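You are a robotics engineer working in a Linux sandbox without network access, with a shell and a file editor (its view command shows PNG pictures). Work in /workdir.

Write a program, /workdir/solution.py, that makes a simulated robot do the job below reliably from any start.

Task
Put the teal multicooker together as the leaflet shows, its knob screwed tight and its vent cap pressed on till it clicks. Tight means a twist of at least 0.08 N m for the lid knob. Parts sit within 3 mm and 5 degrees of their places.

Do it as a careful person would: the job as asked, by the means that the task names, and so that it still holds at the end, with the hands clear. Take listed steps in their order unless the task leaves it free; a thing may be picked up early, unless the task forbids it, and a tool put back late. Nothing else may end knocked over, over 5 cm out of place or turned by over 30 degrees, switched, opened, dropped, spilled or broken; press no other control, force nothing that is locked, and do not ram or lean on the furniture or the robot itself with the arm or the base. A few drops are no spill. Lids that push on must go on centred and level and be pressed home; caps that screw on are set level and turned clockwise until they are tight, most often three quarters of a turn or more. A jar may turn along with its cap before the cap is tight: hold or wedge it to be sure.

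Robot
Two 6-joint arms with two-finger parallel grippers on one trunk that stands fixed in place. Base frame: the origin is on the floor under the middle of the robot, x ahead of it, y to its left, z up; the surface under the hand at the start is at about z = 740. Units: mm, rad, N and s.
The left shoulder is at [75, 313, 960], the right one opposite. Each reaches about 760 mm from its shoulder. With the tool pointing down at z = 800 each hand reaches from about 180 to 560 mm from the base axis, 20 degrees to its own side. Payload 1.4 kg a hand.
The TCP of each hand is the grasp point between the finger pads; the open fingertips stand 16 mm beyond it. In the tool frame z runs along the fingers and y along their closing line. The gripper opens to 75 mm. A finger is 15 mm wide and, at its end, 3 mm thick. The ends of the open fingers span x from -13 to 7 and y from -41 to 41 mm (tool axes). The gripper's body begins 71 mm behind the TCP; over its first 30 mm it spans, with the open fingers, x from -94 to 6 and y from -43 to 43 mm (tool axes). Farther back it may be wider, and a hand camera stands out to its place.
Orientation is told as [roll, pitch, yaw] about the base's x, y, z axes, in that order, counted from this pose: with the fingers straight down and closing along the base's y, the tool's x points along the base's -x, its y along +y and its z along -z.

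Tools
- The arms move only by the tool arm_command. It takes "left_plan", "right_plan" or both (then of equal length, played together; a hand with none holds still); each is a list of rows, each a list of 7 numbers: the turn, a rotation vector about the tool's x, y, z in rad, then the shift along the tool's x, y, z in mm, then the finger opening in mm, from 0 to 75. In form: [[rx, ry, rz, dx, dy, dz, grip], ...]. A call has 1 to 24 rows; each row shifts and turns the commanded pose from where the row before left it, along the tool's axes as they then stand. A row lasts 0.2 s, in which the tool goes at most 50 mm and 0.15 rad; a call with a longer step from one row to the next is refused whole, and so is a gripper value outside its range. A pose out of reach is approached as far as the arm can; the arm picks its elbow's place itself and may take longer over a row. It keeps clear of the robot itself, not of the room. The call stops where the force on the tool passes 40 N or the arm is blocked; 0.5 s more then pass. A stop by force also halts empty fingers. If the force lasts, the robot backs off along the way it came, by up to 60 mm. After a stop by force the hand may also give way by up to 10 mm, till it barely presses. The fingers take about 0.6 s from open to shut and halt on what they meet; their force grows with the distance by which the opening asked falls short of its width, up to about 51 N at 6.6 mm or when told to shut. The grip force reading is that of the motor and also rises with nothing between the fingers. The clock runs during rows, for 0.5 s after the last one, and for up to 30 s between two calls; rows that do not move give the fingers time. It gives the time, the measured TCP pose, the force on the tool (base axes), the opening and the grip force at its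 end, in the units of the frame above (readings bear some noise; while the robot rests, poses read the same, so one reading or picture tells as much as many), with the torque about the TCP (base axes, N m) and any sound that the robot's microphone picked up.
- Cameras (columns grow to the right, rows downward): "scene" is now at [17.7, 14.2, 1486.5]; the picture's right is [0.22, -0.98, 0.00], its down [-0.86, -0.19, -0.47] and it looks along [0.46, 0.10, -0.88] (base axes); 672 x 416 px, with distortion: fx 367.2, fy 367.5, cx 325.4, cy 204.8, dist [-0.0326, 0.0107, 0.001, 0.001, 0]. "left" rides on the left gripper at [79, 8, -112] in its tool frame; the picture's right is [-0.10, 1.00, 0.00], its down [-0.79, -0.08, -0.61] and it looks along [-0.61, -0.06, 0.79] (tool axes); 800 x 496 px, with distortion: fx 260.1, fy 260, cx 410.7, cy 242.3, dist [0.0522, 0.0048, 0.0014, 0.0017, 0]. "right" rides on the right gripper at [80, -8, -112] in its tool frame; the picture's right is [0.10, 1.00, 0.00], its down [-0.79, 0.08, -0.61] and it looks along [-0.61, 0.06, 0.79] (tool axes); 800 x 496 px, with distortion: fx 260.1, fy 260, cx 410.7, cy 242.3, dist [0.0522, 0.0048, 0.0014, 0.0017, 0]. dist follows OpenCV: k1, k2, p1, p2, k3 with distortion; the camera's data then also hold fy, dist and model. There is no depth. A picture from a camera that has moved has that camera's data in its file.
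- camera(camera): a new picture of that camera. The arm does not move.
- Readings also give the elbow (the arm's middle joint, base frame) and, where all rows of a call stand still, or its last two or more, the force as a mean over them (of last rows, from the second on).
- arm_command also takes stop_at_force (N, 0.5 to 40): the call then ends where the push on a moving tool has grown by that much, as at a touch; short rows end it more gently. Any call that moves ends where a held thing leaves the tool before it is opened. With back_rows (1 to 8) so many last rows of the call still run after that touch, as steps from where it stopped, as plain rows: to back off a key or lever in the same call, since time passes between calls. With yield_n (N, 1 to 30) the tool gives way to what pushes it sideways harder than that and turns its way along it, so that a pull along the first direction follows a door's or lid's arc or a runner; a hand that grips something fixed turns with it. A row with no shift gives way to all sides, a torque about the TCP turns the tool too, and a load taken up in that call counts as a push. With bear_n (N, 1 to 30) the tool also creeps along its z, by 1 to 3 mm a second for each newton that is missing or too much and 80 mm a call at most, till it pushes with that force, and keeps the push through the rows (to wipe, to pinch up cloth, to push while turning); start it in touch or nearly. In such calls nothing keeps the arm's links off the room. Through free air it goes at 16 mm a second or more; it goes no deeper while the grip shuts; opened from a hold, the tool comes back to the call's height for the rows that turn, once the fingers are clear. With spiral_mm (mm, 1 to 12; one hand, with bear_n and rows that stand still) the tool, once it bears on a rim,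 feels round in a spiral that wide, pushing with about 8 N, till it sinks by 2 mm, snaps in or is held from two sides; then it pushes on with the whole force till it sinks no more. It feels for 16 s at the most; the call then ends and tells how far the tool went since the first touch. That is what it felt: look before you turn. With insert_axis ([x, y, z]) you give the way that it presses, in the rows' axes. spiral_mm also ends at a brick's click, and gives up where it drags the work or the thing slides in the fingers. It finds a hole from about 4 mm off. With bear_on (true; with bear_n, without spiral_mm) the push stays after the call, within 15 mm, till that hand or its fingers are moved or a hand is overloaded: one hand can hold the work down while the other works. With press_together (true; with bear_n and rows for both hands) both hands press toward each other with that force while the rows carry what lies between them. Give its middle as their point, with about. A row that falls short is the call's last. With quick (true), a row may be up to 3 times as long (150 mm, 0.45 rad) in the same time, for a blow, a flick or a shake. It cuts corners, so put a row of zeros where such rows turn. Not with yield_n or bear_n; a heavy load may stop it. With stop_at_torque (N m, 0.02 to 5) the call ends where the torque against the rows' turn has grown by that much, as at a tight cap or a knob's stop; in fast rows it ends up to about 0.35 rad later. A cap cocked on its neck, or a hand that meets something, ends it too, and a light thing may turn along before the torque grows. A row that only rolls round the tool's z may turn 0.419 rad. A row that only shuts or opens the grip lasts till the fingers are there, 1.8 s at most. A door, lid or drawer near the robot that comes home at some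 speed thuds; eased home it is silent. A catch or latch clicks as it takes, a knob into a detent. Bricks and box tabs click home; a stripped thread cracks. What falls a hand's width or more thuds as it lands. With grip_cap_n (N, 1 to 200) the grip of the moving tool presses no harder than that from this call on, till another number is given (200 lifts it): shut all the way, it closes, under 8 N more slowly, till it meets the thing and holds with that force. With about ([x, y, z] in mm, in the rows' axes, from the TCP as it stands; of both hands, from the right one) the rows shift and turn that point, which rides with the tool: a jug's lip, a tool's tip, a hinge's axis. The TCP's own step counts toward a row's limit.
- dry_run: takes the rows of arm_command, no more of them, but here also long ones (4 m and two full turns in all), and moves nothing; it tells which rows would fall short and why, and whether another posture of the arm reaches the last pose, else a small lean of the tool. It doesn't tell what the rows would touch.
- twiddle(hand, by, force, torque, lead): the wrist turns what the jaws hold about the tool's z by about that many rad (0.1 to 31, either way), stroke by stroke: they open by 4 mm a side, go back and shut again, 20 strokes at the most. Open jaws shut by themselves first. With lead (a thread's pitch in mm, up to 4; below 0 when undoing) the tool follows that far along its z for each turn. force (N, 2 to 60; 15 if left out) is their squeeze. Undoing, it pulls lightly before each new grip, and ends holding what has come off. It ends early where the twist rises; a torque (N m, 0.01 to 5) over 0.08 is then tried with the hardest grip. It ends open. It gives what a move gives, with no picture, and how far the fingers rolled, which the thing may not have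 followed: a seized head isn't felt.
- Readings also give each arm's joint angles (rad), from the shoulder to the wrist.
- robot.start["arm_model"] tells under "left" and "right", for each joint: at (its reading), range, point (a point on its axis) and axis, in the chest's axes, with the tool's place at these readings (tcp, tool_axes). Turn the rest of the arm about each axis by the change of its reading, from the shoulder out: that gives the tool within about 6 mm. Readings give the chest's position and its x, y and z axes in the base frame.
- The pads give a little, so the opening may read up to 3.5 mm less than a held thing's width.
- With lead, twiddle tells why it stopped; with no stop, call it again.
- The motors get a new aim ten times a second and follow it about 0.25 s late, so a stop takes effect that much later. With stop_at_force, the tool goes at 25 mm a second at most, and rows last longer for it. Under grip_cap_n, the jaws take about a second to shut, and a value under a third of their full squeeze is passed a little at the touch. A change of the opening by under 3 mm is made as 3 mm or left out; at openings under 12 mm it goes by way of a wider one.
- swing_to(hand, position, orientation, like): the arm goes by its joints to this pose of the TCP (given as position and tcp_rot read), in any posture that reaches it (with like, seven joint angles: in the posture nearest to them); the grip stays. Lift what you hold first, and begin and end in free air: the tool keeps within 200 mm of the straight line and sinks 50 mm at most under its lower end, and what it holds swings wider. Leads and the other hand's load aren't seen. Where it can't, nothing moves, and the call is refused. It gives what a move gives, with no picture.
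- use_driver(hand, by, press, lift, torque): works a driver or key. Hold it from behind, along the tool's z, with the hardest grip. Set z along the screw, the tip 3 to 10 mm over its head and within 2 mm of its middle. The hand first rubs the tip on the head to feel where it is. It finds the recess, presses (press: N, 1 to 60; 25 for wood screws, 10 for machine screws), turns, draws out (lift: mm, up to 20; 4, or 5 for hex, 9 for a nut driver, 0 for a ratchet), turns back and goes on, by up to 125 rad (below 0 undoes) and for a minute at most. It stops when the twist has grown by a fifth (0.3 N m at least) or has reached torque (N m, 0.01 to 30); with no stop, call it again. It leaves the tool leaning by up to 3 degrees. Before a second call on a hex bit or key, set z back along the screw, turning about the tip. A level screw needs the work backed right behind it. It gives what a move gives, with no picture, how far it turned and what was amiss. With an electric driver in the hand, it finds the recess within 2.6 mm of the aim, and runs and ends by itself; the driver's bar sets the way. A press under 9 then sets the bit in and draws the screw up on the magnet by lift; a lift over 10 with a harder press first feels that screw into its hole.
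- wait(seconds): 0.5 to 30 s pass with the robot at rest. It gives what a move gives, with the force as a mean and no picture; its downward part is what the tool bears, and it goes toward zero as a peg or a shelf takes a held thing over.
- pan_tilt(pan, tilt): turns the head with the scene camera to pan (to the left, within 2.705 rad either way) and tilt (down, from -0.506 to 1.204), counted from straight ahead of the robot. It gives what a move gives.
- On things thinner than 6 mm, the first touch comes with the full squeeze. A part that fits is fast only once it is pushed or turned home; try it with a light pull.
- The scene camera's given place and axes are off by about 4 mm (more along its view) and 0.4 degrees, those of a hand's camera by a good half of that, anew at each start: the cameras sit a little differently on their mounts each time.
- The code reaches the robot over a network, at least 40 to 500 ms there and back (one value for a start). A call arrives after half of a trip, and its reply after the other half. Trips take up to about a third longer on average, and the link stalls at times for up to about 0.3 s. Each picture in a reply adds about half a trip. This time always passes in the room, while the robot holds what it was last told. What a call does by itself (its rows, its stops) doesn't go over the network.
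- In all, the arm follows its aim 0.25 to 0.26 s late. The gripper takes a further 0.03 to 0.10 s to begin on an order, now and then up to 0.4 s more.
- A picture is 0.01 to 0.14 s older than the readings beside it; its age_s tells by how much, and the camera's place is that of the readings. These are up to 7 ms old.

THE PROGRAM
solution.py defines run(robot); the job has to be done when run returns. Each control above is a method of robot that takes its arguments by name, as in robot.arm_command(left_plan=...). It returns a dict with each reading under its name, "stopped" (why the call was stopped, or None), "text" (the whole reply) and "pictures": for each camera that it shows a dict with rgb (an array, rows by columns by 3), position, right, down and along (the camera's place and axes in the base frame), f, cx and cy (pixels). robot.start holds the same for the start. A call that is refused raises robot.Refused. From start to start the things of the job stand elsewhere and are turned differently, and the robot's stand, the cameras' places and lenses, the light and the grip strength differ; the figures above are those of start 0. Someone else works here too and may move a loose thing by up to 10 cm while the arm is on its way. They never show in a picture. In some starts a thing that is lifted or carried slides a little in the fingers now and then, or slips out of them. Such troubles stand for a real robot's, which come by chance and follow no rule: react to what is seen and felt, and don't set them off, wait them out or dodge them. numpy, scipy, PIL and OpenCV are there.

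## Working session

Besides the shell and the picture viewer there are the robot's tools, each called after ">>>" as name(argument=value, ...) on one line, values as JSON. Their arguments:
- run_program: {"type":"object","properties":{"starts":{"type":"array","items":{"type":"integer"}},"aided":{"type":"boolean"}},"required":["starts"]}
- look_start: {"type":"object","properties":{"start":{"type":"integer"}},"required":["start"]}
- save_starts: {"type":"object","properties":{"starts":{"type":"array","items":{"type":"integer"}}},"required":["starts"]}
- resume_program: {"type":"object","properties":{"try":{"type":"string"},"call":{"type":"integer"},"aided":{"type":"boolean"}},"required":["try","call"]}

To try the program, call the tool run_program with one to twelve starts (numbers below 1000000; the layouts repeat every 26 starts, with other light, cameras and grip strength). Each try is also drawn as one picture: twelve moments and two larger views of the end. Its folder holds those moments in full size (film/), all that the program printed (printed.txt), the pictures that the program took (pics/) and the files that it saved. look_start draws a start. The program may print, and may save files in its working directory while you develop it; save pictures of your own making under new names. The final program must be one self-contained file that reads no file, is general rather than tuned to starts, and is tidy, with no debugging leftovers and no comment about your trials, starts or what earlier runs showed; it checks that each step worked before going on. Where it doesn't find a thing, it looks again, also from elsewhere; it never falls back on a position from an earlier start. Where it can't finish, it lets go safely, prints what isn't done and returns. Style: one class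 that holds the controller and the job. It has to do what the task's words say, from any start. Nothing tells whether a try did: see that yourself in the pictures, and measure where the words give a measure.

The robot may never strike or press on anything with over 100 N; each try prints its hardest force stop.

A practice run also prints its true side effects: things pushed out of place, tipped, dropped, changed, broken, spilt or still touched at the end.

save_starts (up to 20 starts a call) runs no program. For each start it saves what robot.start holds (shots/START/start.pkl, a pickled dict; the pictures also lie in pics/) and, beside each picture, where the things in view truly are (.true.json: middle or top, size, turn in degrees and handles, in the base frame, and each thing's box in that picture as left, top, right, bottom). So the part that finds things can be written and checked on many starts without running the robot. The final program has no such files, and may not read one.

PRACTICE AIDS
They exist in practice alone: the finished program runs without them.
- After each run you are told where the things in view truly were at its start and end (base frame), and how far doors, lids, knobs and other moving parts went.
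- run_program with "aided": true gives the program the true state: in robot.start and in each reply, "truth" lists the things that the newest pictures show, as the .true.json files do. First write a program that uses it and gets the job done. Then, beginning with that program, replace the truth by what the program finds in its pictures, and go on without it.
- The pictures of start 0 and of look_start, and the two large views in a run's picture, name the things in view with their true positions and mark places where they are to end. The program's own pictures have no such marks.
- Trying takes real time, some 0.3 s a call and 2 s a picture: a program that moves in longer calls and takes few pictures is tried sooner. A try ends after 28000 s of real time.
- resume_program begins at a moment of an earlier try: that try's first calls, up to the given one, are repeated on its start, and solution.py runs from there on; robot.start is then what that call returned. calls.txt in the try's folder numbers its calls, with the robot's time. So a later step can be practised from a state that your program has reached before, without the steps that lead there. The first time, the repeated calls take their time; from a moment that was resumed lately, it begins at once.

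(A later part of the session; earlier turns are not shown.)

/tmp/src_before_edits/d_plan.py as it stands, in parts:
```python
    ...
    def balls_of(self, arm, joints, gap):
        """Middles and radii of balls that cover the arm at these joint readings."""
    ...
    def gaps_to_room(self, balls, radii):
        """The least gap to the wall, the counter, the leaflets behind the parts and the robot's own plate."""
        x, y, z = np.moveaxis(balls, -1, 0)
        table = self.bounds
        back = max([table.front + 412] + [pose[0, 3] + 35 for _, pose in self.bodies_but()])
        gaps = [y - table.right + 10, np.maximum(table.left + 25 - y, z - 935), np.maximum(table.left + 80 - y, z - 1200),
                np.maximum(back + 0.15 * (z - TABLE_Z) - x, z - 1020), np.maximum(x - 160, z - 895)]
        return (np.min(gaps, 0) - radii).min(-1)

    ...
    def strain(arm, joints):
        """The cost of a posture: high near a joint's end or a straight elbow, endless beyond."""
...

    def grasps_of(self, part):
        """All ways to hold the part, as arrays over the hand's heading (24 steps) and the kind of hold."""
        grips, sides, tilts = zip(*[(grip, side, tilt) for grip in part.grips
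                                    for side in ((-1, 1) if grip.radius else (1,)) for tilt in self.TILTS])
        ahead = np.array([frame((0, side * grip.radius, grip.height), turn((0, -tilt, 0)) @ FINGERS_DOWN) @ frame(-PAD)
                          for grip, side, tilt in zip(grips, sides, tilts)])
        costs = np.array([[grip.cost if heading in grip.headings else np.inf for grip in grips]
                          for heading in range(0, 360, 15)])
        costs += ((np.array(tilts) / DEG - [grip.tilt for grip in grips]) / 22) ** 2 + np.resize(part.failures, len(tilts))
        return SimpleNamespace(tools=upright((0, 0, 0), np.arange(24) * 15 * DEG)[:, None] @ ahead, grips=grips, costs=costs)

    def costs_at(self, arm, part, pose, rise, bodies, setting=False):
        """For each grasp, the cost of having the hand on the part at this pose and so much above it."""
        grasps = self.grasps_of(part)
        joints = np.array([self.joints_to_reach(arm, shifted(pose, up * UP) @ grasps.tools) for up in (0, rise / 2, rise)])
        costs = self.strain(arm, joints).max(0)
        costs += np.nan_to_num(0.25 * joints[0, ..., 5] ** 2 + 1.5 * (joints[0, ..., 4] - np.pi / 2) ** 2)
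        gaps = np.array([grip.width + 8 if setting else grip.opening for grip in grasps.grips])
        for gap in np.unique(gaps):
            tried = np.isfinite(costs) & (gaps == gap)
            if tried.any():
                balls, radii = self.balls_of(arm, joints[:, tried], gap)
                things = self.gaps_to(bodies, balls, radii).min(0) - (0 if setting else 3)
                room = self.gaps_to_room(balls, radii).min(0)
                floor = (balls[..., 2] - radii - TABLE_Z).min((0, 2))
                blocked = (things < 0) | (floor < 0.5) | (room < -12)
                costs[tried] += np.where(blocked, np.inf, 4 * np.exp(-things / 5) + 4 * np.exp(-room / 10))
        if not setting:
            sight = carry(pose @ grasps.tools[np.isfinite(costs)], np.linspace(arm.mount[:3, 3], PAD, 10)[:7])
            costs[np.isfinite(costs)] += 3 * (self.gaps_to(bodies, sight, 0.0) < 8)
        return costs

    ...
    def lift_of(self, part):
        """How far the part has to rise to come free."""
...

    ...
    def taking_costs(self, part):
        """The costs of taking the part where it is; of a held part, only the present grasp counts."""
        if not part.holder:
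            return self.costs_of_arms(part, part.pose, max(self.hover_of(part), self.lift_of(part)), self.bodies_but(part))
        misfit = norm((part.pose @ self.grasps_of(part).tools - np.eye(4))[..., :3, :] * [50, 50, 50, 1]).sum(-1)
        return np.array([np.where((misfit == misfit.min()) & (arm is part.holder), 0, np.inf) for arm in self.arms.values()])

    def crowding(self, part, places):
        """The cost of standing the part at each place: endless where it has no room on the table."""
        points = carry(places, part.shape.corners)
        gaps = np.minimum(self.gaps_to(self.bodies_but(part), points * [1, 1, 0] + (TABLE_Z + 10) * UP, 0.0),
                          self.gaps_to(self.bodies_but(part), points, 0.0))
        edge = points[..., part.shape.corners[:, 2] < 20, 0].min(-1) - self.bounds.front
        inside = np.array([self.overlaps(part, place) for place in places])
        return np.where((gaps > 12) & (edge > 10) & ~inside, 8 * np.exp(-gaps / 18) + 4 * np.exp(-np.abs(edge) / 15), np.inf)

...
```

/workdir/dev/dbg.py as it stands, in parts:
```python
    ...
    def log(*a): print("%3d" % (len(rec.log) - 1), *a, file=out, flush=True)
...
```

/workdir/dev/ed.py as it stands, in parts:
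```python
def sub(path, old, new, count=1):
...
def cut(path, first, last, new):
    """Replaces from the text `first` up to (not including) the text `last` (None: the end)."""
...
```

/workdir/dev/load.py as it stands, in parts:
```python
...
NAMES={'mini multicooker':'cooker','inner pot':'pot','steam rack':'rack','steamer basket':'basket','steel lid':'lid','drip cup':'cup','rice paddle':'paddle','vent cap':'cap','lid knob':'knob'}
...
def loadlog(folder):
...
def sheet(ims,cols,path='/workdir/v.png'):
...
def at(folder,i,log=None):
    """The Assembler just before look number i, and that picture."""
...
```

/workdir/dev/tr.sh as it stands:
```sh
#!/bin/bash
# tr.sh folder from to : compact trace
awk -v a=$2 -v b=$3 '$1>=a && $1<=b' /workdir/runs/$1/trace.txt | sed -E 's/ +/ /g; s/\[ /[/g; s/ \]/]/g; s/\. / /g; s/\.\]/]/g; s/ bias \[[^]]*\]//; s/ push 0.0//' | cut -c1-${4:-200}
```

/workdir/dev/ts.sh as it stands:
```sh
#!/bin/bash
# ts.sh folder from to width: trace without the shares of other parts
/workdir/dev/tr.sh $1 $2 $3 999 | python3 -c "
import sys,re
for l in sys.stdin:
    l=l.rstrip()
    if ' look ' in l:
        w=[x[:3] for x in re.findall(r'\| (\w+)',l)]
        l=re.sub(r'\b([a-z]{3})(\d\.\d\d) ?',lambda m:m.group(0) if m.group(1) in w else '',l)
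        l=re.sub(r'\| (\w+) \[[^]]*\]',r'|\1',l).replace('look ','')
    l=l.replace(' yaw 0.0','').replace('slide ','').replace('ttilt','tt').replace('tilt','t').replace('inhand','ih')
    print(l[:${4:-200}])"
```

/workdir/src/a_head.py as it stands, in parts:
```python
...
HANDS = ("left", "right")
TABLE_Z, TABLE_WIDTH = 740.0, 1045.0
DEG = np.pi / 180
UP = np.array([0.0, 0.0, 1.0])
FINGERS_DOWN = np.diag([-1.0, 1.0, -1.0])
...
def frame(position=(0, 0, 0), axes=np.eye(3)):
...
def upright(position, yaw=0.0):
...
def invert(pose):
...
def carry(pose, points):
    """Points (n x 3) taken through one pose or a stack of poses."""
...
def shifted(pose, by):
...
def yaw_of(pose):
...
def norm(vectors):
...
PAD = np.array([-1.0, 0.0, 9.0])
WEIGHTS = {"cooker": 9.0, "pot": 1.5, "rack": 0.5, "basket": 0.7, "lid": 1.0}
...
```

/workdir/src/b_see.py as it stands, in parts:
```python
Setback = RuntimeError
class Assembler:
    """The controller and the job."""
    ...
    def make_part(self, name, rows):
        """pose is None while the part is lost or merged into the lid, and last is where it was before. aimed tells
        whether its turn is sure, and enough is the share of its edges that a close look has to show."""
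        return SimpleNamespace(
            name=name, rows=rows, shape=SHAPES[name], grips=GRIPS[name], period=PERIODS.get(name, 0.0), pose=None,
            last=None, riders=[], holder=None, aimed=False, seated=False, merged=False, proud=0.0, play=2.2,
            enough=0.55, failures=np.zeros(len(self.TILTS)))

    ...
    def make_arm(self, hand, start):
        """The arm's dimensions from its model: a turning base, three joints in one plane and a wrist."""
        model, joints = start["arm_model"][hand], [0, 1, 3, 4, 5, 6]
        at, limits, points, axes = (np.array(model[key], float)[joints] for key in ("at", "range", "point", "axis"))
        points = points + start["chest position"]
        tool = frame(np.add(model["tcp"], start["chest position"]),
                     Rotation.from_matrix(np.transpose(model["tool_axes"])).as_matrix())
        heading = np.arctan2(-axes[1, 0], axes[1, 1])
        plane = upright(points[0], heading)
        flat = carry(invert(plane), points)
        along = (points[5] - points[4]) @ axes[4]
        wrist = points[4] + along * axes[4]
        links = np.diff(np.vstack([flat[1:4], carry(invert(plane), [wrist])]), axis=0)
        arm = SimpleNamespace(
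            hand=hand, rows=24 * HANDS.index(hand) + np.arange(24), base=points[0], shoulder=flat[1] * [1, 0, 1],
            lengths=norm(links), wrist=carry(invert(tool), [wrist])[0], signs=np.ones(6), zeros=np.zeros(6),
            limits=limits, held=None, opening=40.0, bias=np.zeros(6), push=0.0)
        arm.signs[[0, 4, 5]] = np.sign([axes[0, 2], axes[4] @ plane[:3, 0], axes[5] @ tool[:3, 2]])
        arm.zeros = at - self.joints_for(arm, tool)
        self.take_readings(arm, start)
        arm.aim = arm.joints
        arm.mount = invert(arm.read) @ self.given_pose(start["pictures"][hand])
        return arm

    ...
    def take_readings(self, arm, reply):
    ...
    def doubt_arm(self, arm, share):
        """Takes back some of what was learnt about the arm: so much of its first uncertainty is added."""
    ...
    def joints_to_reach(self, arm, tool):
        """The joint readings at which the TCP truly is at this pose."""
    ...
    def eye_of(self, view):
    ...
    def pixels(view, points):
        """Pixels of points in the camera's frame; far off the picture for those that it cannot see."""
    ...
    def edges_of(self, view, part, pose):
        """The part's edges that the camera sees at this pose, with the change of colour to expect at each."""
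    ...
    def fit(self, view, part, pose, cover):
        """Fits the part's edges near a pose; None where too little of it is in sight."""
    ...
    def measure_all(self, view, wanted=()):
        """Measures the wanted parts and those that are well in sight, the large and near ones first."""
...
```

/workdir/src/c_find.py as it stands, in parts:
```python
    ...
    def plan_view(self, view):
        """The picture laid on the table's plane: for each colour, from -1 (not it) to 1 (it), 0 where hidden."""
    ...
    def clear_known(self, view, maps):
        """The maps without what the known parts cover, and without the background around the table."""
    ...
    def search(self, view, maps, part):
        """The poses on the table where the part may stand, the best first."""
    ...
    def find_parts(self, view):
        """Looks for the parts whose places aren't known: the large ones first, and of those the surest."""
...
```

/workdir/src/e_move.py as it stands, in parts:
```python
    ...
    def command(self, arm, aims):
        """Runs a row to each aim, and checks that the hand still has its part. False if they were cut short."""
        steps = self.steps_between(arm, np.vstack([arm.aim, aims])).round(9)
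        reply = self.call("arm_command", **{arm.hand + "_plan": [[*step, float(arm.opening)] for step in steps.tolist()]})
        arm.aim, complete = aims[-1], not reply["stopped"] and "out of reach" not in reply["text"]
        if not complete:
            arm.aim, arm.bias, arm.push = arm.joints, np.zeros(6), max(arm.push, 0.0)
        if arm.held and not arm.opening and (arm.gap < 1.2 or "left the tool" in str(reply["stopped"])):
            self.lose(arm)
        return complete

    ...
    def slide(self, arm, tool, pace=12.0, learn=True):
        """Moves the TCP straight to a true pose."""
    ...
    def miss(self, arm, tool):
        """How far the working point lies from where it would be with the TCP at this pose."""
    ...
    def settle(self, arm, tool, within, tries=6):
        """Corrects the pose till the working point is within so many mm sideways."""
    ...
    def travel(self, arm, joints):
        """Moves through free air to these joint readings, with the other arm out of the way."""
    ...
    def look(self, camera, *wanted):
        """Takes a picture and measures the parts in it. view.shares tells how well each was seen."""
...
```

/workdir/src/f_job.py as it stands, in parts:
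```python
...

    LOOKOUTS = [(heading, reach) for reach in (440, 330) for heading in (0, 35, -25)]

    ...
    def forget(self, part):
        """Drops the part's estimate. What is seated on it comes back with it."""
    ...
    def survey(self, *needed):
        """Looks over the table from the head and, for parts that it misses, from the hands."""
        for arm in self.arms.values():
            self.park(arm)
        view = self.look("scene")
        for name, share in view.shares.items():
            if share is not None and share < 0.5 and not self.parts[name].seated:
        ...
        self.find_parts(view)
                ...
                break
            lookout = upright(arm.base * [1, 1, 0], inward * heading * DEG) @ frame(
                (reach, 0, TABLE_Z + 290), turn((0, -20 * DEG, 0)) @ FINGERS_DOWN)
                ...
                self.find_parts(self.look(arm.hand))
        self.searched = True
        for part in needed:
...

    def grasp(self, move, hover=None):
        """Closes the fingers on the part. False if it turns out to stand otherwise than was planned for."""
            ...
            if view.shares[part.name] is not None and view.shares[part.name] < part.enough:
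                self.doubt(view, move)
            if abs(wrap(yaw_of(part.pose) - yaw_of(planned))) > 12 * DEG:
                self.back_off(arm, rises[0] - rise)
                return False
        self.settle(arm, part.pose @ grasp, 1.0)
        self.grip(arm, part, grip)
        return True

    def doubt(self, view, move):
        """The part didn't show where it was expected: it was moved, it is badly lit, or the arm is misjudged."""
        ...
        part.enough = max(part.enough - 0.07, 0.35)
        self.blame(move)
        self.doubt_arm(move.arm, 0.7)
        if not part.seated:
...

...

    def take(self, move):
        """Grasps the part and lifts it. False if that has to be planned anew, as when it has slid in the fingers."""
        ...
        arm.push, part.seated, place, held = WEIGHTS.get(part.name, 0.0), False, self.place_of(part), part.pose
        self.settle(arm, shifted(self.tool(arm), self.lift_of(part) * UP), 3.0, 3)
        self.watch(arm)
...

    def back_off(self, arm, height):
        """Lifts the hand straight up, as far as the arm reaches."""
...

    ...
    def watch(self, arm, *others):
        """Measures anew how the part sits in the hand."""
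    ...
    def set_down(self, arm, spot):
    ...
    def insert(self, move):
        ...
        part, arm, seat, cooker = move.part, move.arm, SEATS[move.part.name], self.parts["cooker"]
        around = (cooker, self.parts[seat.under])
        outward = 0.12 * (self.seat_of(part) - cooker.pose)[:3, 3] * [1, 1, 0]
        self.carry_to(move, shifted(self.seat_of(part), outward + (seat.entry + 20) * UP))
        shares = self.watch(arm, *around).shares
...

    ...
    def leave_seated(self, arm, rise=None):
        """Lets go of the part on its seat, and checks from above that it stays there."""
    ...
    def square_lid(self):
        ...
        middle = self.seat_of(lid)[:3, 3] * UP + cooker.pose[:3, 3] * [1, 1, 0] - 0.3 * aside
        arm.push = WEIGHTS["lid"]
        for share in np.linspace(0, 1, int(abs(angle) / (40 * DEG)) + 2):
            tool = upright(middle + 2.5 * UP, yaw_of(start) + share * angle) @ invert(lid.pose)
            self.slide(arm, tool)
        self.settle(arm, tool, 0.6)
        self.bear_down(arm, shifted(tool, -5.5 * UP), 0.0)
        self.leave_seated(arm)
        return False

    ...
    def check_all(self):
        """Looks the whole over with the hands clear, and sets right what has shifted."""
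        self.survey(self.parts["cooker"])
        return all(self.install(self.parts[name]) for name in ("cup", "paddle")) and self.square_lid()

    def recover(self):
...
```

```bash
cd /workdir; cat > /tmp/q.py <<'EOF'
exec(open('/workdir/dev/load.py').read())
f='/workdir/runs/024_start17'; log=loadlog(f)
looks=[i for i,l in enumerate(log[:43]) if l[0]=='camera']; ims=[]
for i in looks[1:]:
    A,v=at(f,i,log); p=A.parts['cup']; A.measure_all(v); m=A.plan_view(v); fr=A.clear_known(v,m)
    px=A.pixels(v,carry(invert(A.eye_of(v)),[(350,515,766)]))[0]
    cover = np.diag([5, 5, 0, 0, 0, 8*DEG]) ** 2 + A.MODEL_NOISE
    o=[]
    for sc,pose in A.search(v,fr,p):
        ft=A.fit(v,p,pose,cover); o.append((round(sc,2),pose[:2,3].round(),ft and round(ft.share,2)))
    print(i,v.camera,px,o)
    if 20<px[0]<v.rgb.shape[1]-20 and 20<px[1]<v.rgb.shape[0]-20:
        im=cv2.copyMakeBorder(np.clip(v.rgb[:,:,::-1]*.85,0,255).astype(np.uint8),60,60,60,60,0); x,y=px.astype(int); ims.append(cv2.resize(im[y:y+120,x:x+120],None,fx=2.5,fy=2.5,interpolation=cv2.INTER_CUBIC))
sheet(ims[:5],5)
EOF
python3 /tmp/q.py
```

```text
6 left [-1000. -1000.] [(0.09, array([577., 564.]), np.float64(0.28)), (0.08, array([546., 400.]), np.float64(0.35)), (0.06, array([498., 456.]), None)]
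9 right [-1000. -1000.] [(0.13, array([469., -45.]), np.float64(0.2)), (0.12, array([ 506., -343.]), np.float64(0.45)), (0.12, array([528.,  16.]), None)]
12 left [-1000. -1000.] [(0.13, array([ 559., -133.]), np.float64(0.47)), (0.13, array([ 503., -174.]), np.float64(0.57)), (0.13, array([ 417., -241.]), np.float64(0.34))]
15 right [665.6 219.5] [(0.22, array([350., 520.]), np.float64(0.76)), (0.22, array([ 657., -271.]), np.float64(0.23)), (0.18, array([467., -20.]), np.float64(0.33))]
18 left [ 489.3 -171.3] [(0.07, array([557., 298.]), np.float64(0.19)), (0.07, array([541., 190.]), None), (0.07, array([568., 142.]), None)]
23 scene [147.  240.2] [(0.34, array([349., 521.]), None), (0.21, array([287., 455.]), np.float64(0.5)), (0.12, array([ 512., -202.]), np.float64(0.61))]
25 left [-1000. -1000.] [(0.11, array([ 666., -221.]), np.float64(0.27)), (0.11, array([503., 109.]), None), (0.1, array([526.,  54.]), None)]
28 right [-1000. -1000.] [(0.15, array([465., -47.]), np.float64(0.23)), (0.14, array([ 505., -346.]), np.float64(0.31)), (0.14, array([526.,  15.]), None)]
31 left [-1000. -1000.] [(0.13, array([ 555., -131.]), np.float64(0.41)), (0.13, array([ 498., -171.]), np.float64(0.4)), (0.13, array([ 413., -239.]), np.float64(0.41))]
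34 right [662.7 218.2] [(0.22, array([350., 522.]), np.float64(0.88)), (0.21, array([ 657., -262.]), np.float64(0.16)), (0.19, array([467., -20.]), np.float64(0.52))]
37 left [ 489.9 -168.8] [(0.08, array([544., 188.]), None), (0.08, array([550., 298.]), np.float64(0.28)), (0.07, array([550., 171.]), None)]
42 scene [147.2 240.1] [(0.34, array([349., 521.]), np.float64(0.99)), (0.21, array([287., 455.]), np.float64(0.5)), (0.13, array([ 512., -202.]), np.float64(0.69))]
```

```bash
cd /workdir; for d in runs/024_start*; do echo -n "$(basename $d | cut -c10-) "; grep "CENTRED lid" $d/trace.txt | sed -E 's/ +/ /g; s/CENTRED lid //; s/\] \[[^]]*\]$/]/; s/true//; s/\[ /[/g' | tr '\n' ';'; echo; done; dev/ts.sh 024_start21 518 544 260 | sed -E 's/\|cooker[^|]*//; s/\|basket[^|]*//' | cut -c1-170
```

```text
13 
14 377 False [-2.8 -1.5]  [-2.5 -2. ];390 True [-0. 0.4]  [-0.5 1. ];493 True [0.5 1.1]  [-0.5 1. ];
15 379 False [-3.1 -0.7]  [-3.8 -2.2];393 True [0.9 -1.4]  [0.2 -1.2];521 True [0.6 -1.6]  [0.2 -1.2];
16 408 False [3.3 -0.4]  [2.6 0.6];423 True [-1.4 1.5]  [-1.4 1.6];
17 437 False [-2.1 0.7]  [-2.4 -0.4];452 True [-0.2 -0.3]  [-0.4 -0.4];526 True [0.6 0.3]  [-0.4 -0.4];
18 416 False [-3.1 -0.9]  [-2.8 -0.3];432 True [-0.4 0.2]  [-0.8 0.7];547 True [0.7 0.1]  [-0.8 0.7];
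19 415 False [-2.5 2.6]  [-2.2 1.8];428 True [0.8 0.7]  [0.8 0.8];506 False [1. 1.6]  [0.8 0.8];525 True [-0.3 -0.6]  [-1.2 -1.2];
20 408 False [0.9 -3. ]  [1.4 -3.6];424 True [-0.5 0.5]  [-0.6 1.4];519 True [0.3 0.1]  [-0.6 1.4];
21 429 False [-2.6 -0.7]  [-3.1 -2.7];446 True [1.2 -1.2]  [0.9 -1.7];520 False [2.2 -1.4]  [0.9 -1.7];543 True [-1.6 0. ]  [-2.1 0.3];
22 405 False [-2.8 1.9]  [-3.2 1.8];421 True [0.4 -0.3]  [-0.2 -0.2];497 True [0.9 0.8]  [-0.2 -0.2];
23 403 False [1.5 -2.1]  [1.6 -2.6];419 True [-0. 0.7]  [-0.4 0.4];487 True [0.3 1.3]  [-0.4 0.4];
24 402 False [0.5 -1.9]  [1.6 -2.6];421 True [0.5 -0.3]  [0.6 -0.6];510 True [1.3 0.4]  [0.6 0.4];
518 scene 
519 scene 
520 scene 
520 CENTRED lid False [2.2 -1.4] true [0.9 -1.7] [-1.1 -0.7]
520 TAKE lid left cost 31.4 heading 75 kind 0 t 16 spot None yaw 0 t 196
521 travel left [74.3 46.3 124.7 113.6 157.3 -8.8]
522 left lid0.88 |lid off [1.4 -0.8 0] t 0.2 yaw 0.5 ERR [-4.4 3.3 9.7] tt 0 dyaw 1
523 l miss [1.8 -0.6 2.7] push -0.0
524 l miss [0 0.6 -0.7] push -0.0
525 left lid0.89 |lid off [1.3 -0.9 0] t 0.2 yaw 0.8 ERR [-4.6 3.4 9.7] tt 0 dyaw 1
526 fingers 0 32.5
527 left lid0.83 |lid off [1 -0.8 0.3] t 0.1 yaw 1.1 ih [14.1 0.3 63.5] [-0.1 -0.1 -0.3] ERR [-4.9 3.6 10] tt 0 dyaw 1
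528 l miss [1.8 -1.6 -2.5] push 1.0 off [1.4 -0.7 0] t 0.2 yaw 1.0
529 l miss [0.1 0.4 -2.1] push 1.0 off [-0.2 1.3 0.4] t 0.2 yaw 0.5
530 l miss [-0.4 1 -1.8] push 1.0 off [-0.7 2 0.7] t 0.3 yaw 0.3
531 l miss [-0.1 1.3 -1.7] push 1.0 off [-0.5 2.2 0.8] t 0.2 yaw 0.2
532 l miss [-0.7 -0.7 1.6] push 1.0 off [-1.1 0.2 4.1] t 0.0 yaw -0.3
533 l miss [0.2 0.9 1.6] push 1.0 off [-0.1 1.8 4.1] t 0.0 yaw -0.2
534 l miss [-0.6 1.2 0.3] push 1.0 off [-0.9 2.1 2.8] t 0.3 yaw -0.2
535 l miss [-0.7 0.8 -0] push 1.0 off [-1.1 1.7 2.5] t 0.3 yaw -0.3
536 l miss [-1.2 -0.5 3] push -0.0 off [-1.6 0.4 -0] t 0.2 yaw -0.1
536 LETGO
537 fingers 45.5 45.5
539 left coo0.77 lid0.86 |lid off [-1.9 0.5 -0] t 0.2 yaw -0.2 ERR [-4.8 2.9 9.7] tt 0 dyaw 1
541 scene 
542 scene 
543 scene 
543 CENTRED lid True [-1.6 0] true [-2.1 0.3] [-1.1 -0.7]
544 END pot[1.3 +0] rac[1.7 +1] bas[1.2 +0] lid[2.2 +0 y+0] cap[3.0 +0] kno[2.2 +0] cup[0.7 +0 y-2] pad[0.7 +0 y-1]
```

```bash
cd /workdir; cat > /tmp/q.py <<'EOF'
exec(open('/workdir/dev/load.py').read())
f='/workdir/runs/024_start15'; log=pickle.load(open(f+'/log.pkl','rb'))
A=Assembler(SimpleNamespace(start=log[0][2])); arm=A.arms['left']
for i in (420,424,425,426,448,469,470,471,472,473,474):
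    if 'left_position' not in log[i][2]: continue
    A.take_readings(arm,log[i][2]); b,r=A.balls_of(arm,arm.joints,arm.gap)
    g=np.maximum(b[:,0]-160,b[:,2]-895)-r; k=np.argsort(g)[:2]
    print(i,arm.read[:3,3],log[i][2]['left_tcp_rot'],[(int(j),b[j].round(),r[j],g[j].round()) for j in k], 'minx',b[(b[:,0]-r).argmin()].round())
print(len(b))
EOF
python3 /tmp/q.py; grep -h "robot's body\|the robot" runs/0*/trace.txt | cut -c1-200 | sort | uniq -c | sort -rn | head; dev/ts.sh 024_start15 466 476 200 | cut -c1-150
```

```text
420 [267.4  34.8 855.1] [0.002, 0.176, -2.625] [(53, array([179.,  16., 899.]), np.float64(13.0), np.float64(6.0)), (54, array([174.,  16., 919.]), np.float64(18.0), np.float64(6.0))] minx [ 69. 282. 960.]
424 [268.3  31.7 846.8] [0.007, 0.185, -2.628] [(54, array([174.,  14., 910.]), np.float64(18.0), np.float64(-3.0)), (53, array([179.,  14., 889.]), np.float64(13.0), np.float64(6.0))] minx [ 69. 282. 960.]
425 [267.6  31.4 845.8] [0.007, 0.195, -2.636] [(54, array([172.,  14., 908.]), np.float64(18.0), np.float64(-5.0)), (53, array([178.,  14., 888.]), np.float64(13.0), np.float64(5.0))] minx [ 69. 282. 960.]
426 [267.5  31.4 845.9] [0.007, 0.195, -2.636] [(54, array([172.,  14., 908.]), np.float64(18.0), np.float64(-5.0)), (53, array([178.,  14., 888.]), np.float64(13.0), np.float64(5.0))] minx [ 69. 282. 960.]
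448 [265.5  30.9 845.1] [0.014, 0.201, -2.628] [(54, array([170.,  13., 907.]), np.float64(18.0), np.float64(-6.0)), (53, array([176.,  13., 886.]), np.float64(13.0), np.float64(3.0))] minx [ 68. 282. 960.]
469 [264.7  31.7 827.7] [0.007, 0.18, -2.623] [(54, array([171.,  13., 891.]), np.float64(18.0), np.float64(-7.0)), (53, array([176.,  13., 871.]), np.float64(13.0), np.float64(3.0))] minx [ 69. 282. 960.]
470 [264.7  31.7 827.7] [0.007, 0.18, -2.623] [(54, array([171.,  13., 891.]), np.float64(18.0), np.float64(-7.0)), (53, array([176.,  13., 871.]), np.float64(13.0), np.float64(3.0))] minx [ 69. 282. 960.]
472 [262.8  30.8 826.9] [0.005, 0.169, -2.625] [(54, array([169.,  13., 892.]), np.float64(18.0), np.float64(-9.0)), (53, array([171.,  18., 871.]), np.float64(13.0), np.float64(-2.0))] minx [ 69. 282. 960.]
473 [260.2  33.3 862.7] [-0.011, 0.154, -2.625] [(53, array([170.,  20., 909.]), np.float64(13.0), np.float64(1.0)), (49, array([182.,  26., 895.]), np.float64(12.0), np.float64(10.0))] minx [ 69. 282. 960.]
84
      1 469   TEXT None ["left hand out of reach, approached as far as the arm can: row 3 (row 3: the arm would meet the robot's body; short by 4.0 mm and 0.0 rad)"]
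      1 448   TEXT None ["left hand out of reach, approached as far as the arm can: row 2 (row 2: the arm would meet the robot's body; short by 5.0 mm and 0.0 rad)"]
      1 425   TEXT None ["left hand out of reach, approached as far as the arm can: row 2 (row 2: the arm would meet the robot's body; short by 4.0 mm and 0.0 rad)"]
466 l miss [1.3 -1.5 2.8] off [1.3 -1.5 21.8] t 0.3 yaw 0.1
467 l miss [1.2 -1.5 2.6] off [1.2 -1.5 20.9] t 0.3 yaw 0.1
468 l miss [1.2 -1.1 13.1] off [1.2 -1.1 19] t 0.7 yaw 0.2
469 TEXT None ["left hand out of reach, approached as far as the arm can: row 3 (row 3: the arm would meet the robot's body; short by 4.0 mm and 0.0 r
469 l miss [-1.2 -0.4 5.3] off [-1.2 -0.4 0.3] t 0.5 yaw 0.4 STOPPED
470 l miss [0 0 0] push -0.0 off [-1.2 -0.4 0.3] t 0.5 yaw 0.4
471 left coo0.52 cup0.78 |cup off [-3.7 -0.2 0.1] t 0.6 yaw 0.3 ih [-10.5 -0.4 52.1] [0.2 -3.6 -0.1] ERR [-5.5 3.2 -4.1] tt 4 dyaw 1 |cooker ERR [-3.1
471 LETGO
472 fingers 42.3 42.0
474 left coo0.39 cup0.74 |cooker ERR [-3 4 2.4] tt 0 dyaw -0 |cup off [-0.6 -0 -0] t 0.1 yaw 1.0 ERR [-3.2 4.6 -0.3] tt 0 dyaw -0
```

View /workdir/runs/024_start15/film.png

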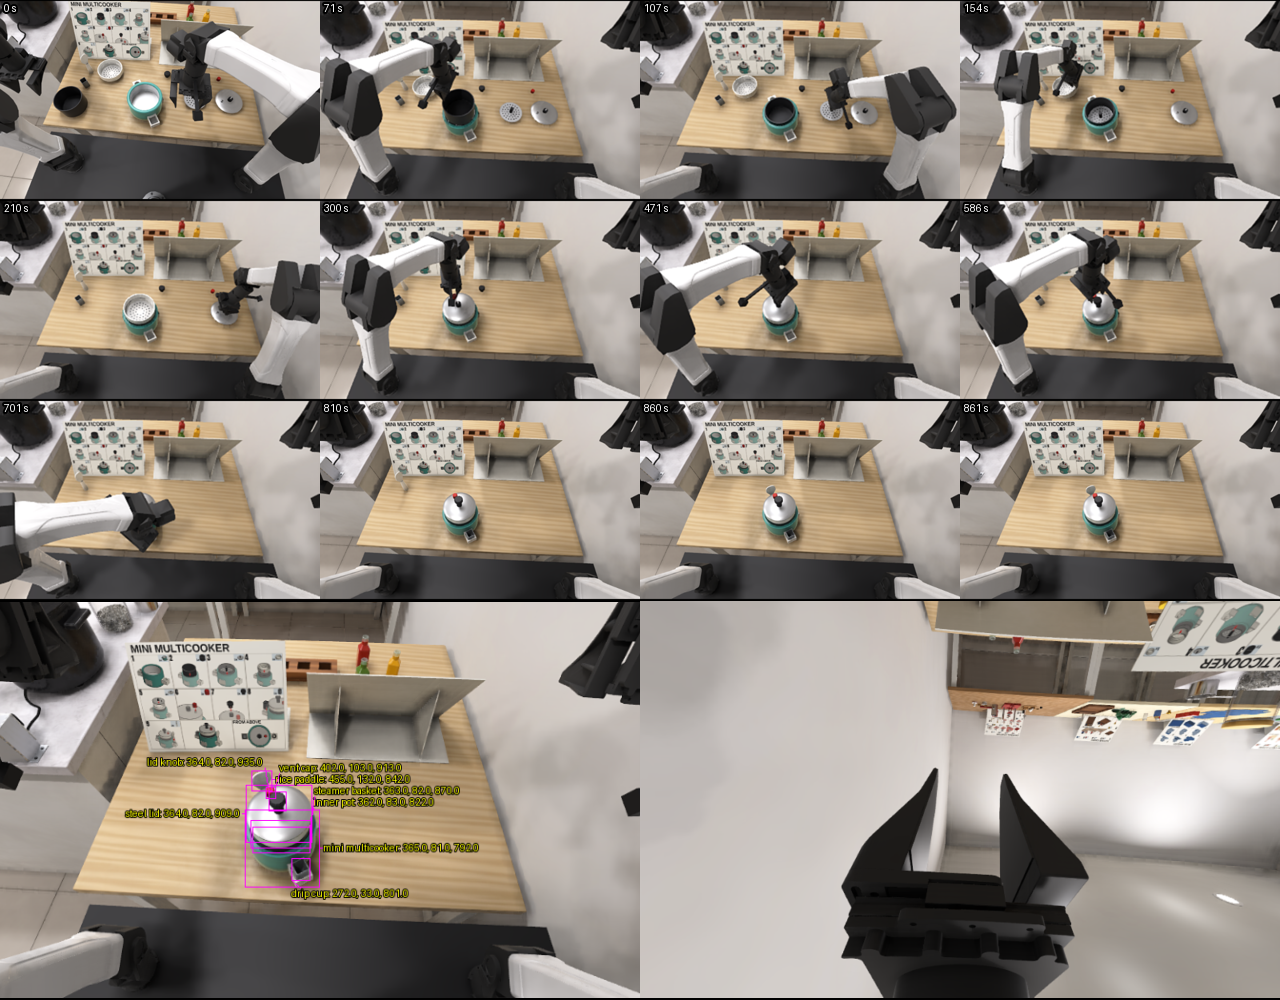

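```bash
cd /workdir; cat > /tmp/e5.py <<'EOF'
exec(open('/workdir/dev/ed.py').read())
# A
sub('e_move.py','''(arm.gap < 1.2 or "left the tool" in str(reply["stopped"])):''','''arm.gap < 1.2:''')
cut('f_job.py','        self.settle(arm, shifted(self.tool(arm), self.lift_of(part) * UP), 3.0, 3)','    def back_off(','''        lifted = shifted(self.tool(arm), self.lift_of(part) * UP)
        for _ in range(3):
            if not self.slide(arm, lifted) or abs(self.miss(arm, lifted)[2]) < 4:
                break
        self.watch(arm)
        slid = norm(carry(part.pose @ invert(held), [PAD]) - PAD) > 6 or abs(arm.gap - arm.width) > 3
        if slid and place[2, 3] < TABLE_Z + 10:
            self.set_down(arm, upright((*place[:2, 3], TABLE_Z), yaw_of(place)))
        return bool(part.holder)

''')
# B
sub('f_job.py','LOOKOUTS = [(heading, reach) for reach in (440, 330) for heading in (0, 35, -25)]','LOOKOUTS = [(heading, reach) for reach in (250, 380) for heading in (0, 45)]')
cut('f_job.py','            lookout = upright(','        self.searched = True','''            lookout = upright(arm.base * [1, 1, 0], inward * heading * DEG) @ frame((reach, 0, TABLE_Z + 260), FINGERS_DOWN)
            joints = self.joints_to_reach(arm, lookout)
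            if not arm.held and self.gaps_to_room(*self.balls_of(arm, joints, arm.gap)) > 15:
                self.travel(arm, joints)
                self.find_parts(self.look(arm.hand))
''')
# C, F
cut('f_job.py','    def doubt(self, view, move):','    def take(','''    def doubt(self, move):
        """The part didn't show where it was expected: it was moved, it is badly lit, or the arm is misjudged."""
        part = move.part
        part.enough = max(part.enough - 0.07, 0.35)
        self.blame(move, False, 2.0)
        self.doubt_arm(move.arm, 0.7)
        if not part.seated:
            self.forget(part)
        raise Setback(f"the {part.name} isn't where it was")

    def blame(self, move, setting, surcharge):
        """Makes the move's arm and tilt dearer for taking its part, or for seating it."""
        alike = np.abs(self.TILTS - self.TILTS[move.grasp[1] % len(self.TILTS)]) < 12 * DEG
        move.part.failures[move.arm.hand, setting] += surcharge * alike

''')
sub('f_job.py','self.doubt(view, move)','self.doubt(move)')
sub('f_job.py','''        self.blame(move)
        self.back_off''','''        self.back_off''')
sub('f_job.py','''        around = (cooker, self.parts[seat.under])
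''','''        around = (cooker, self.parts[seat.under])
        self.blame(move, True, 7.0)
''')
sub('b_see.py','failures=np.zeros(len(self.TILTS)))','failures={key: np.zeros(len(self.TILTS)) for key in itertools.product(HANDS, (False, True))})')
sub('d_plan.py',' + np.resize(part.failures, len(tilts))','')
sub('d_plan.py','''        costs = self.strain(arm, joints).max(0)
''','''        costs = self.strain(arm, joints).max(0) + np.resize(part.failures[arm.hand, setting], len(grasps.grips))
''')
# D
cut('d_plan.py','        misfit = norm(','    def crowding(','''        grasps = self.grasps_of(part)
        misfit = norm((part.pose @ grasps.tools - np.eye(4))[..., :3, :] * [50, 50, 50, 1]).sum(-1) + grasps.costs / 100
        return np.array([np.where((misfit == misfit.min()) & (arm is part.holder), 0, np.inf) for arm in self.arms.values()])

''')
# E
sub('d_plan.py','np.maximum(x - 160, z - 895)','np.maximum(x - 178, z - 913)')
# G
cut('f_job.py','        arm.push = WEIGHTS["lid"]\n','        return False\n\n    def steps','''        arm.push = WEIGHTS["lid"]
        for share in np.linspace(0, 1, int(abs(angle) / (40 * DEG)) + 2):
            tool = upright(middle + 2 * UP, yaw_of(start) + share * angle) @ invert(lid.pose)
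            self.slide(arm, tool)
        self.settle(arm, tool, 0.5, 10)
        arm.push = 0.0
        self.leave_seated(arm)
''')
sub('f_job.py','''        self.survey(self.parts["cooker"])
        return all(''','''        self.survey(self.parts["cooker"])
        self.parts["lid"].play = 3.2
        return all(''')
EOF
python3 /tmp/e5.py; sed -i 's/failures/failures/' dev/load.py; cat > /tmp/q.py <<'EOF'
exec(open('/workdir/dev/load.py').read())
# first parked head view of every run: scores of true and false candidates
seen=set()
for f in sorted(glob.glob('/workdir/runs/02[0134]_start*')):
    s=f.split('start')[1]
    if s in seen or not os.path.exists(f+'/s004.pkl'): continue
    seen.add(s); log=pickle.load(open(f+'/log.pkl','rb'))[:5]
    log[4][2]['pictures']['scene']['rgb']=cv2.imread(sorted(glob.glob(f+'/pics/*_scene.png'))[1])[:,:,::-1].copy()
    A,v=at(f,4,log); T={NAMES[t['name']]:t for t in log[4][2]['truth'] if t['name'] in NAMES}
    A.find_parts(v); m=A.plan_view(v); o='%2s'%s
    for n in ('cap','knob','cup','paddle'):
        p=A.parts[n]; keep=p.pose; p.pose=None; fr=A.clear_known(v,m); good='-'; bad=(0,0)
        cover = np.diag([5, 5, 0, 0, 0, 8*DEG*bool(p.period)]) ** 2 + A.MODEL_NOISE
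        for sc,pose in A.search(v,fr,p):
            ft=A.fit(v,p,pose,cover)
            if n in T and norm(pose[:2,3]-T[n]['centre'][:2])<25: good='%.2f %.2f n%2d'%(sc,ft.share if ft else -1,A.edges_of(v,p,pose).trust.sum())
            elif sc>bad[0]: bad=(sc,ft.share if ft else -1)
        o+=' |%s %s bad %.2f %.2f'%(n[:3],good,*bad); p.pose=keep
    print(o,[n for n,p in A.parts.items() if p.pose is None] or '',flush=True)
EOF
python3 /tmp/q.py
```

```text
 1 |cap 0.67 0.89 n21 bad 0.00 0.00 |kno 0.85 1.00 n19 bad 0.00 0.00 |cup 0.60 0.99 n29 bad 0.00 0.00 |pad 0.49 0.64 n40 bad 0.23 0.57 
10 |cap 0.80 0.89 n21 bad 0.00 0.00 |kno 0.87 1.00 n21 bad 0.00 0.00 |cup 0.23 0.99 n20 bad 0.16 -1.00 |pad 0.55 0.70 n46 bad 0.38 0.27 ['cup']
 2 |cap 0.78 0.90 n21 bad 0.00 0.00 |kno 0.88 1.00 n19 bad 0.00 0.00 |cup 0.59 0.99 n22 bad 0.00 0.00 |pad 0.45 0.71 n32 bad 0.38 0.39 
 4 |cap 0.82 0.94 n21 bad 0.00 0.00 |kno 0.91 1.00 n19 bad 0.00 0.00 |cup 0.43 0.96 n24 bad 0.00 0.00 |pad 0.48 0.56 n40 bad 0.23 0.19 
 6 |cap 0.70 0.90 n21 bad 0.00 0.00 |kno 0.85 1.00 n21 bad 0.00 0.00 |cup 0.48 0.99 n17 bad 0.00 0.00 |pad 0.36 0.83 n38 bad 0.24 0.36 
 7 |cap 0.84 0.94 n21 bad 0.00 0.00 |kno 0.83 1.00 n21 bad 0.00 0.00 |cup 0.58 0.99 n19 bad 0.00 0.00 |pad 0.61 0.94 n48 bad 0.00 0.00 
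 8 |cap 0.82 0.95 n21 bad 0.00 0.00 |kno 0.83 1.00 n19 bad 0.00 0.00 |cup 0.54 0.99 n21 bad 0.00 0.00 |pad 0.48 0.58 n36 bad 0.27 0.09 
 9 |cap 0.79 0.84 n21 bad 0.00 0.00 |kno 0.90 1.00 n19 bad 0.00 0.00 |cup 0.49 0.99 n12 bad 0.14 0.37 |pad 0.73 0.96 n38 bad 0.00 0.00 
11 |cap 0.77 0.90 n21 bad 0.00 0.00 |kno 0.79 1.00 n21 bad 0.00 0.00 |cup 0.51 0.98 n16 bad 0.00 0.00 |pad 0.84 0.96 n46 bad 0.00 0.00 
12 |cap 0.74 0.85 n21 bad 0.00 0.00 |kno 0.86 1.00 n19 bad 0.00 0.00 |cup 0.42 0.80 n19 bad 0.16 0.51 |pad 0.67 0.95 n47 bad 0.00 0.00 
13 |cap 0.78 0.99 n23 bad 0.00 0.00 |kno 0.69 1.00 n19 bad 0.00 0.00 |cup 0.49 0.99 n21 bad 0.17 -1.00 |pad 0.77 0.97 n45 bad 0.00 0.00 
14 |cap 0.82 0.85 n21 bad 0.00 0.00 |kno 0.82 1.00 n17 bad 0.00 0.00 |cup 0.50 0.98 n29 bad 0.00 0.00 |pad 0.76 0.94 n48 bad 0.00 0.00 ['cup']
15 |cap 0.80 0.89 n21 bad 0.00 0.00 |kno 0.76 1.00 n20 bad 0.00 0.00 |cup 0.62 0.99 n30 bad 0.00 0.00 |pad 0.65 0.83 n50 bad 0.56 0.40 
16 |cap 0.83 0.99 n21 bad 0.00 0.00 |kno 0.88 1.00 n20 bad 0.00 0.00 |cup 0.67 0.99 n35 bad 0.00 0.00 |pad 0.55 0.65 n40 bad 0.25 0.52 
17 |cap 0.72 0.85 n21 bad 0.00 0.00 |kno 0.88 1.00 n19 bad 0.00 0.00 |cup 0.31 -1.00 n11 bad 0.20 0.47 |pad 0.71 0.94 n44 bad 0.49 0.40 ['cup']
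18 |cap 0.28 0.91 n13 bad 0.16 -1.00 |kno 0.90 1.00 n19 bad 0.00 0.00 |cup 0.57 0.98 n23 bad 0.00 0.00 |pad 0.83 0.97 n49 bad 0.00 0.00 ['cap']
19 |cap 0.85 0.94 n21 bad 0.00 0.00 |kno 0.88 1.00 n21 bad 0.00 0.00 |cup 0.61 0.99 n35 bad 0.00 0.00 |pad 0.47 0.72 n34 bad 0.40 0.42 
20 |cap 0.84 0.94 n21 bad 0.00 0.00 |kno 0.87 1.00 n17 bad 0.00 0.00 |cup 0.56 0.99 n33 bad 0.13 0.37 |pad 0.47 0.77 n34 bad 0.25 0.21 
21 |cap 0.77 0.90 n21 bad 0.00 0.00 |kno 0.87 1.00 n19 bad 0.00 0.00 |cup 0.60 0.99 n21 bad 0.00 0.00 |pad 0.75 0.96 n46 bad 0.00 0.00 
22 |cap 0.74 0.90 n21 bad 0.00 0.00 |kno 0.84 0.99 n21 bad 0.00 0.00 |cup 0.46 0.98 n17 bad 0.16 0.21 |pad 0.66 0.94 n43 bad 0.23 0.34 
23 |cap 0.87 0.99 n21 bad 0.00 0.00 |kno 0.81 1.00 n20 bad 0.00 0.00 |cup 0.65 0.95 n28 bad 0.00 0.00 |pad - bad 0.59 0.49 ['paddle']
24 |cap 0.78 0.89 n21 bad 0.00 0.00 |kno 0.91 1.00 n20 bad 0.00 0.00 |cup 0.61 0.99 n21 bad 0.00 0.00 |pad 0.45 0.72 n47 bad 0.30 0.27 
```

```bash
cd /workdir; grep -n "\.radius\|\.height\|\.rings\|\.cones\|\.lines\|\.hulls\|\.period\|PERIODS\|\.grips" src/*.py | cut -c1-170
```

```text
src/a_head.py:152:        x, r0, z0, r1, z1, paint = shape.cones.T
src/a_head.py:165:        for planes, paint in shape.hulls:
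src/a_head.py:178:    x, r0, z0, r1, z1, _ = shape.cones.T
src/a_head.py:183:    for planes, _ in shape.hulls:
src/a_head.py:191:    points, directions, lines = [], [], list(shape.lines)
src/a_head.py:192:    for x, r, z in shape.rings:
src/a_head.py:197:    for x, r0, z0, r1, z1, _ in shape.cones:
src/a_head.py:247:PERIODS = {"cooker": 360 * DEG, "lid": 360 * DEG, "cup": 90 * DEG, "paddle": 180 * DEG}
src/b_see.py:24:            name=name, rows=rows, shape=SHAPES[name], grips=GRIPS[name], period=PERIODS.get(name, 0.0), pose=None,
src/b_see.py:175:            moves[other.rows[5]] *= bool(other.period)
src/b_see.py:179:        self.allow(part, np.diag([shift, shift, rise, tilt, tilt, yaw * bool(part.period)]) ** 2)
src/b_see.py:490:        yaw = wrap(yaws[scores.argmax()], part.period)
src/b_see.py:491:        if scores.max() > scores[np.abs(wrap(yaws - yaw, part.period)) > 25 * DEG].max(initial=0) + 1:
src/b_see.py:527:        for yaw in np.arange(0, part.period - 1e-6, (180 if part.name == "cooker" else 15) * DEG):
src/b_see.py:555:            return np.diag([shift, shift, 0, 0, 0, 0.004 * bool(part.period)]) ** 2
src/b_see.py:559:        moves = np.vstack([moves, np.diag([0.08, 0.08, 0.35, 0, 0, 0])]) * [1, 1, 1, 1, 1, bool(part.period)]
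src/c_find.py:98:        yaws = np.arange(0, part.period, 15 * DEG) if part.period and part.name != "lid" else [0.0]
src/c_find.py:115:                cover = np.diag([5, 5, 0, 0, 0, 8 * DEG * bool(part.period)]) ** 2 + self.MODEL_NOISE
src/c_find.py:136:            part.aimed, part.proud = not part.period, seat.proud
src/c_find.py:155:        part.aimed, part.riders = not part.period or bool(part.riders), []
src/d_plan.py:39:            near = (norm(local - shape.middle) - radii < shape.size + 60) & (local[..., 2] - radii < shape.height + 60)
src/d_plan.py:62:        grips, sides, tilts = zip(*[(grip, side, tilt) for grip in part.grips
src/d_plan.py:63:                                    for side in ((-1, 1) if grip.radius else (1,)) for tilt in self.TILTS])
src/d_plan.py:64:        ahead = np.array([frame((0, side * grip.radius, grip.height), turn((0, -tilt, 0)) @ FINGERS_DOWN) @ frame(-PAD)
src/d_plan.py:75:        costs = self.strain(arm, joints).max(0) + np.resize(part.failures[arm.hand, setting], len(grasps.grips))
src/d_plan.py:77:        gaps = np.array([grip.width + 8 if setting else grip.opening for grip in grasps.grips])
src/d_plan.py:105:        return range(0, 24, round(part.period / (15 * DEG)) or 1)
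src/d_plan.py:125:        return part.shape.height - part.grips[0].height + 40
src/d_plan.py:159:                for steps in range(round(part.period / (15 * DEG)) or 1):
src/f_job.py:44:        grip, grasp, planned = grasps.grips[move.grasp[1]], grasps.tools[move.grasp], part.pose
src/f_job.py:107:            self.turn_estimate(part, wrap(np.arctan2(closing[1], closing[0]), part.period))
src/f_job.py:123:        yaw = round(yaw / part.period) * part.period if part.period else yaw
src/f_job.py:134:        while height < wanted > self.height_over(arm.held, place) - 8:
src/f_job.py:188:        if self.height_over(part, place) > seat.entry - 3.5:
src/f_job.py:190:        if self.height_over(part, place) > seat.entry - 2.5:
src/f_job.py:197:            return self.height_over(part, self.seat_of(part)) < 5
src/f_job.py:199:        if self.height_over(part, place) > seat.proud + 1.5:
src/f_job.py:203:        return self.height_over(part, self.seat_of(part)) < seat.proud + 3
src/f_job.py:227:            spread = np.diag([4, 4, 6, 7 * DEG, 7 * DEG, 3 * DEG * bool(part.period)]) ** 2
src/f_job.py:320:            lid.grips = LID_BY_KNOB
```

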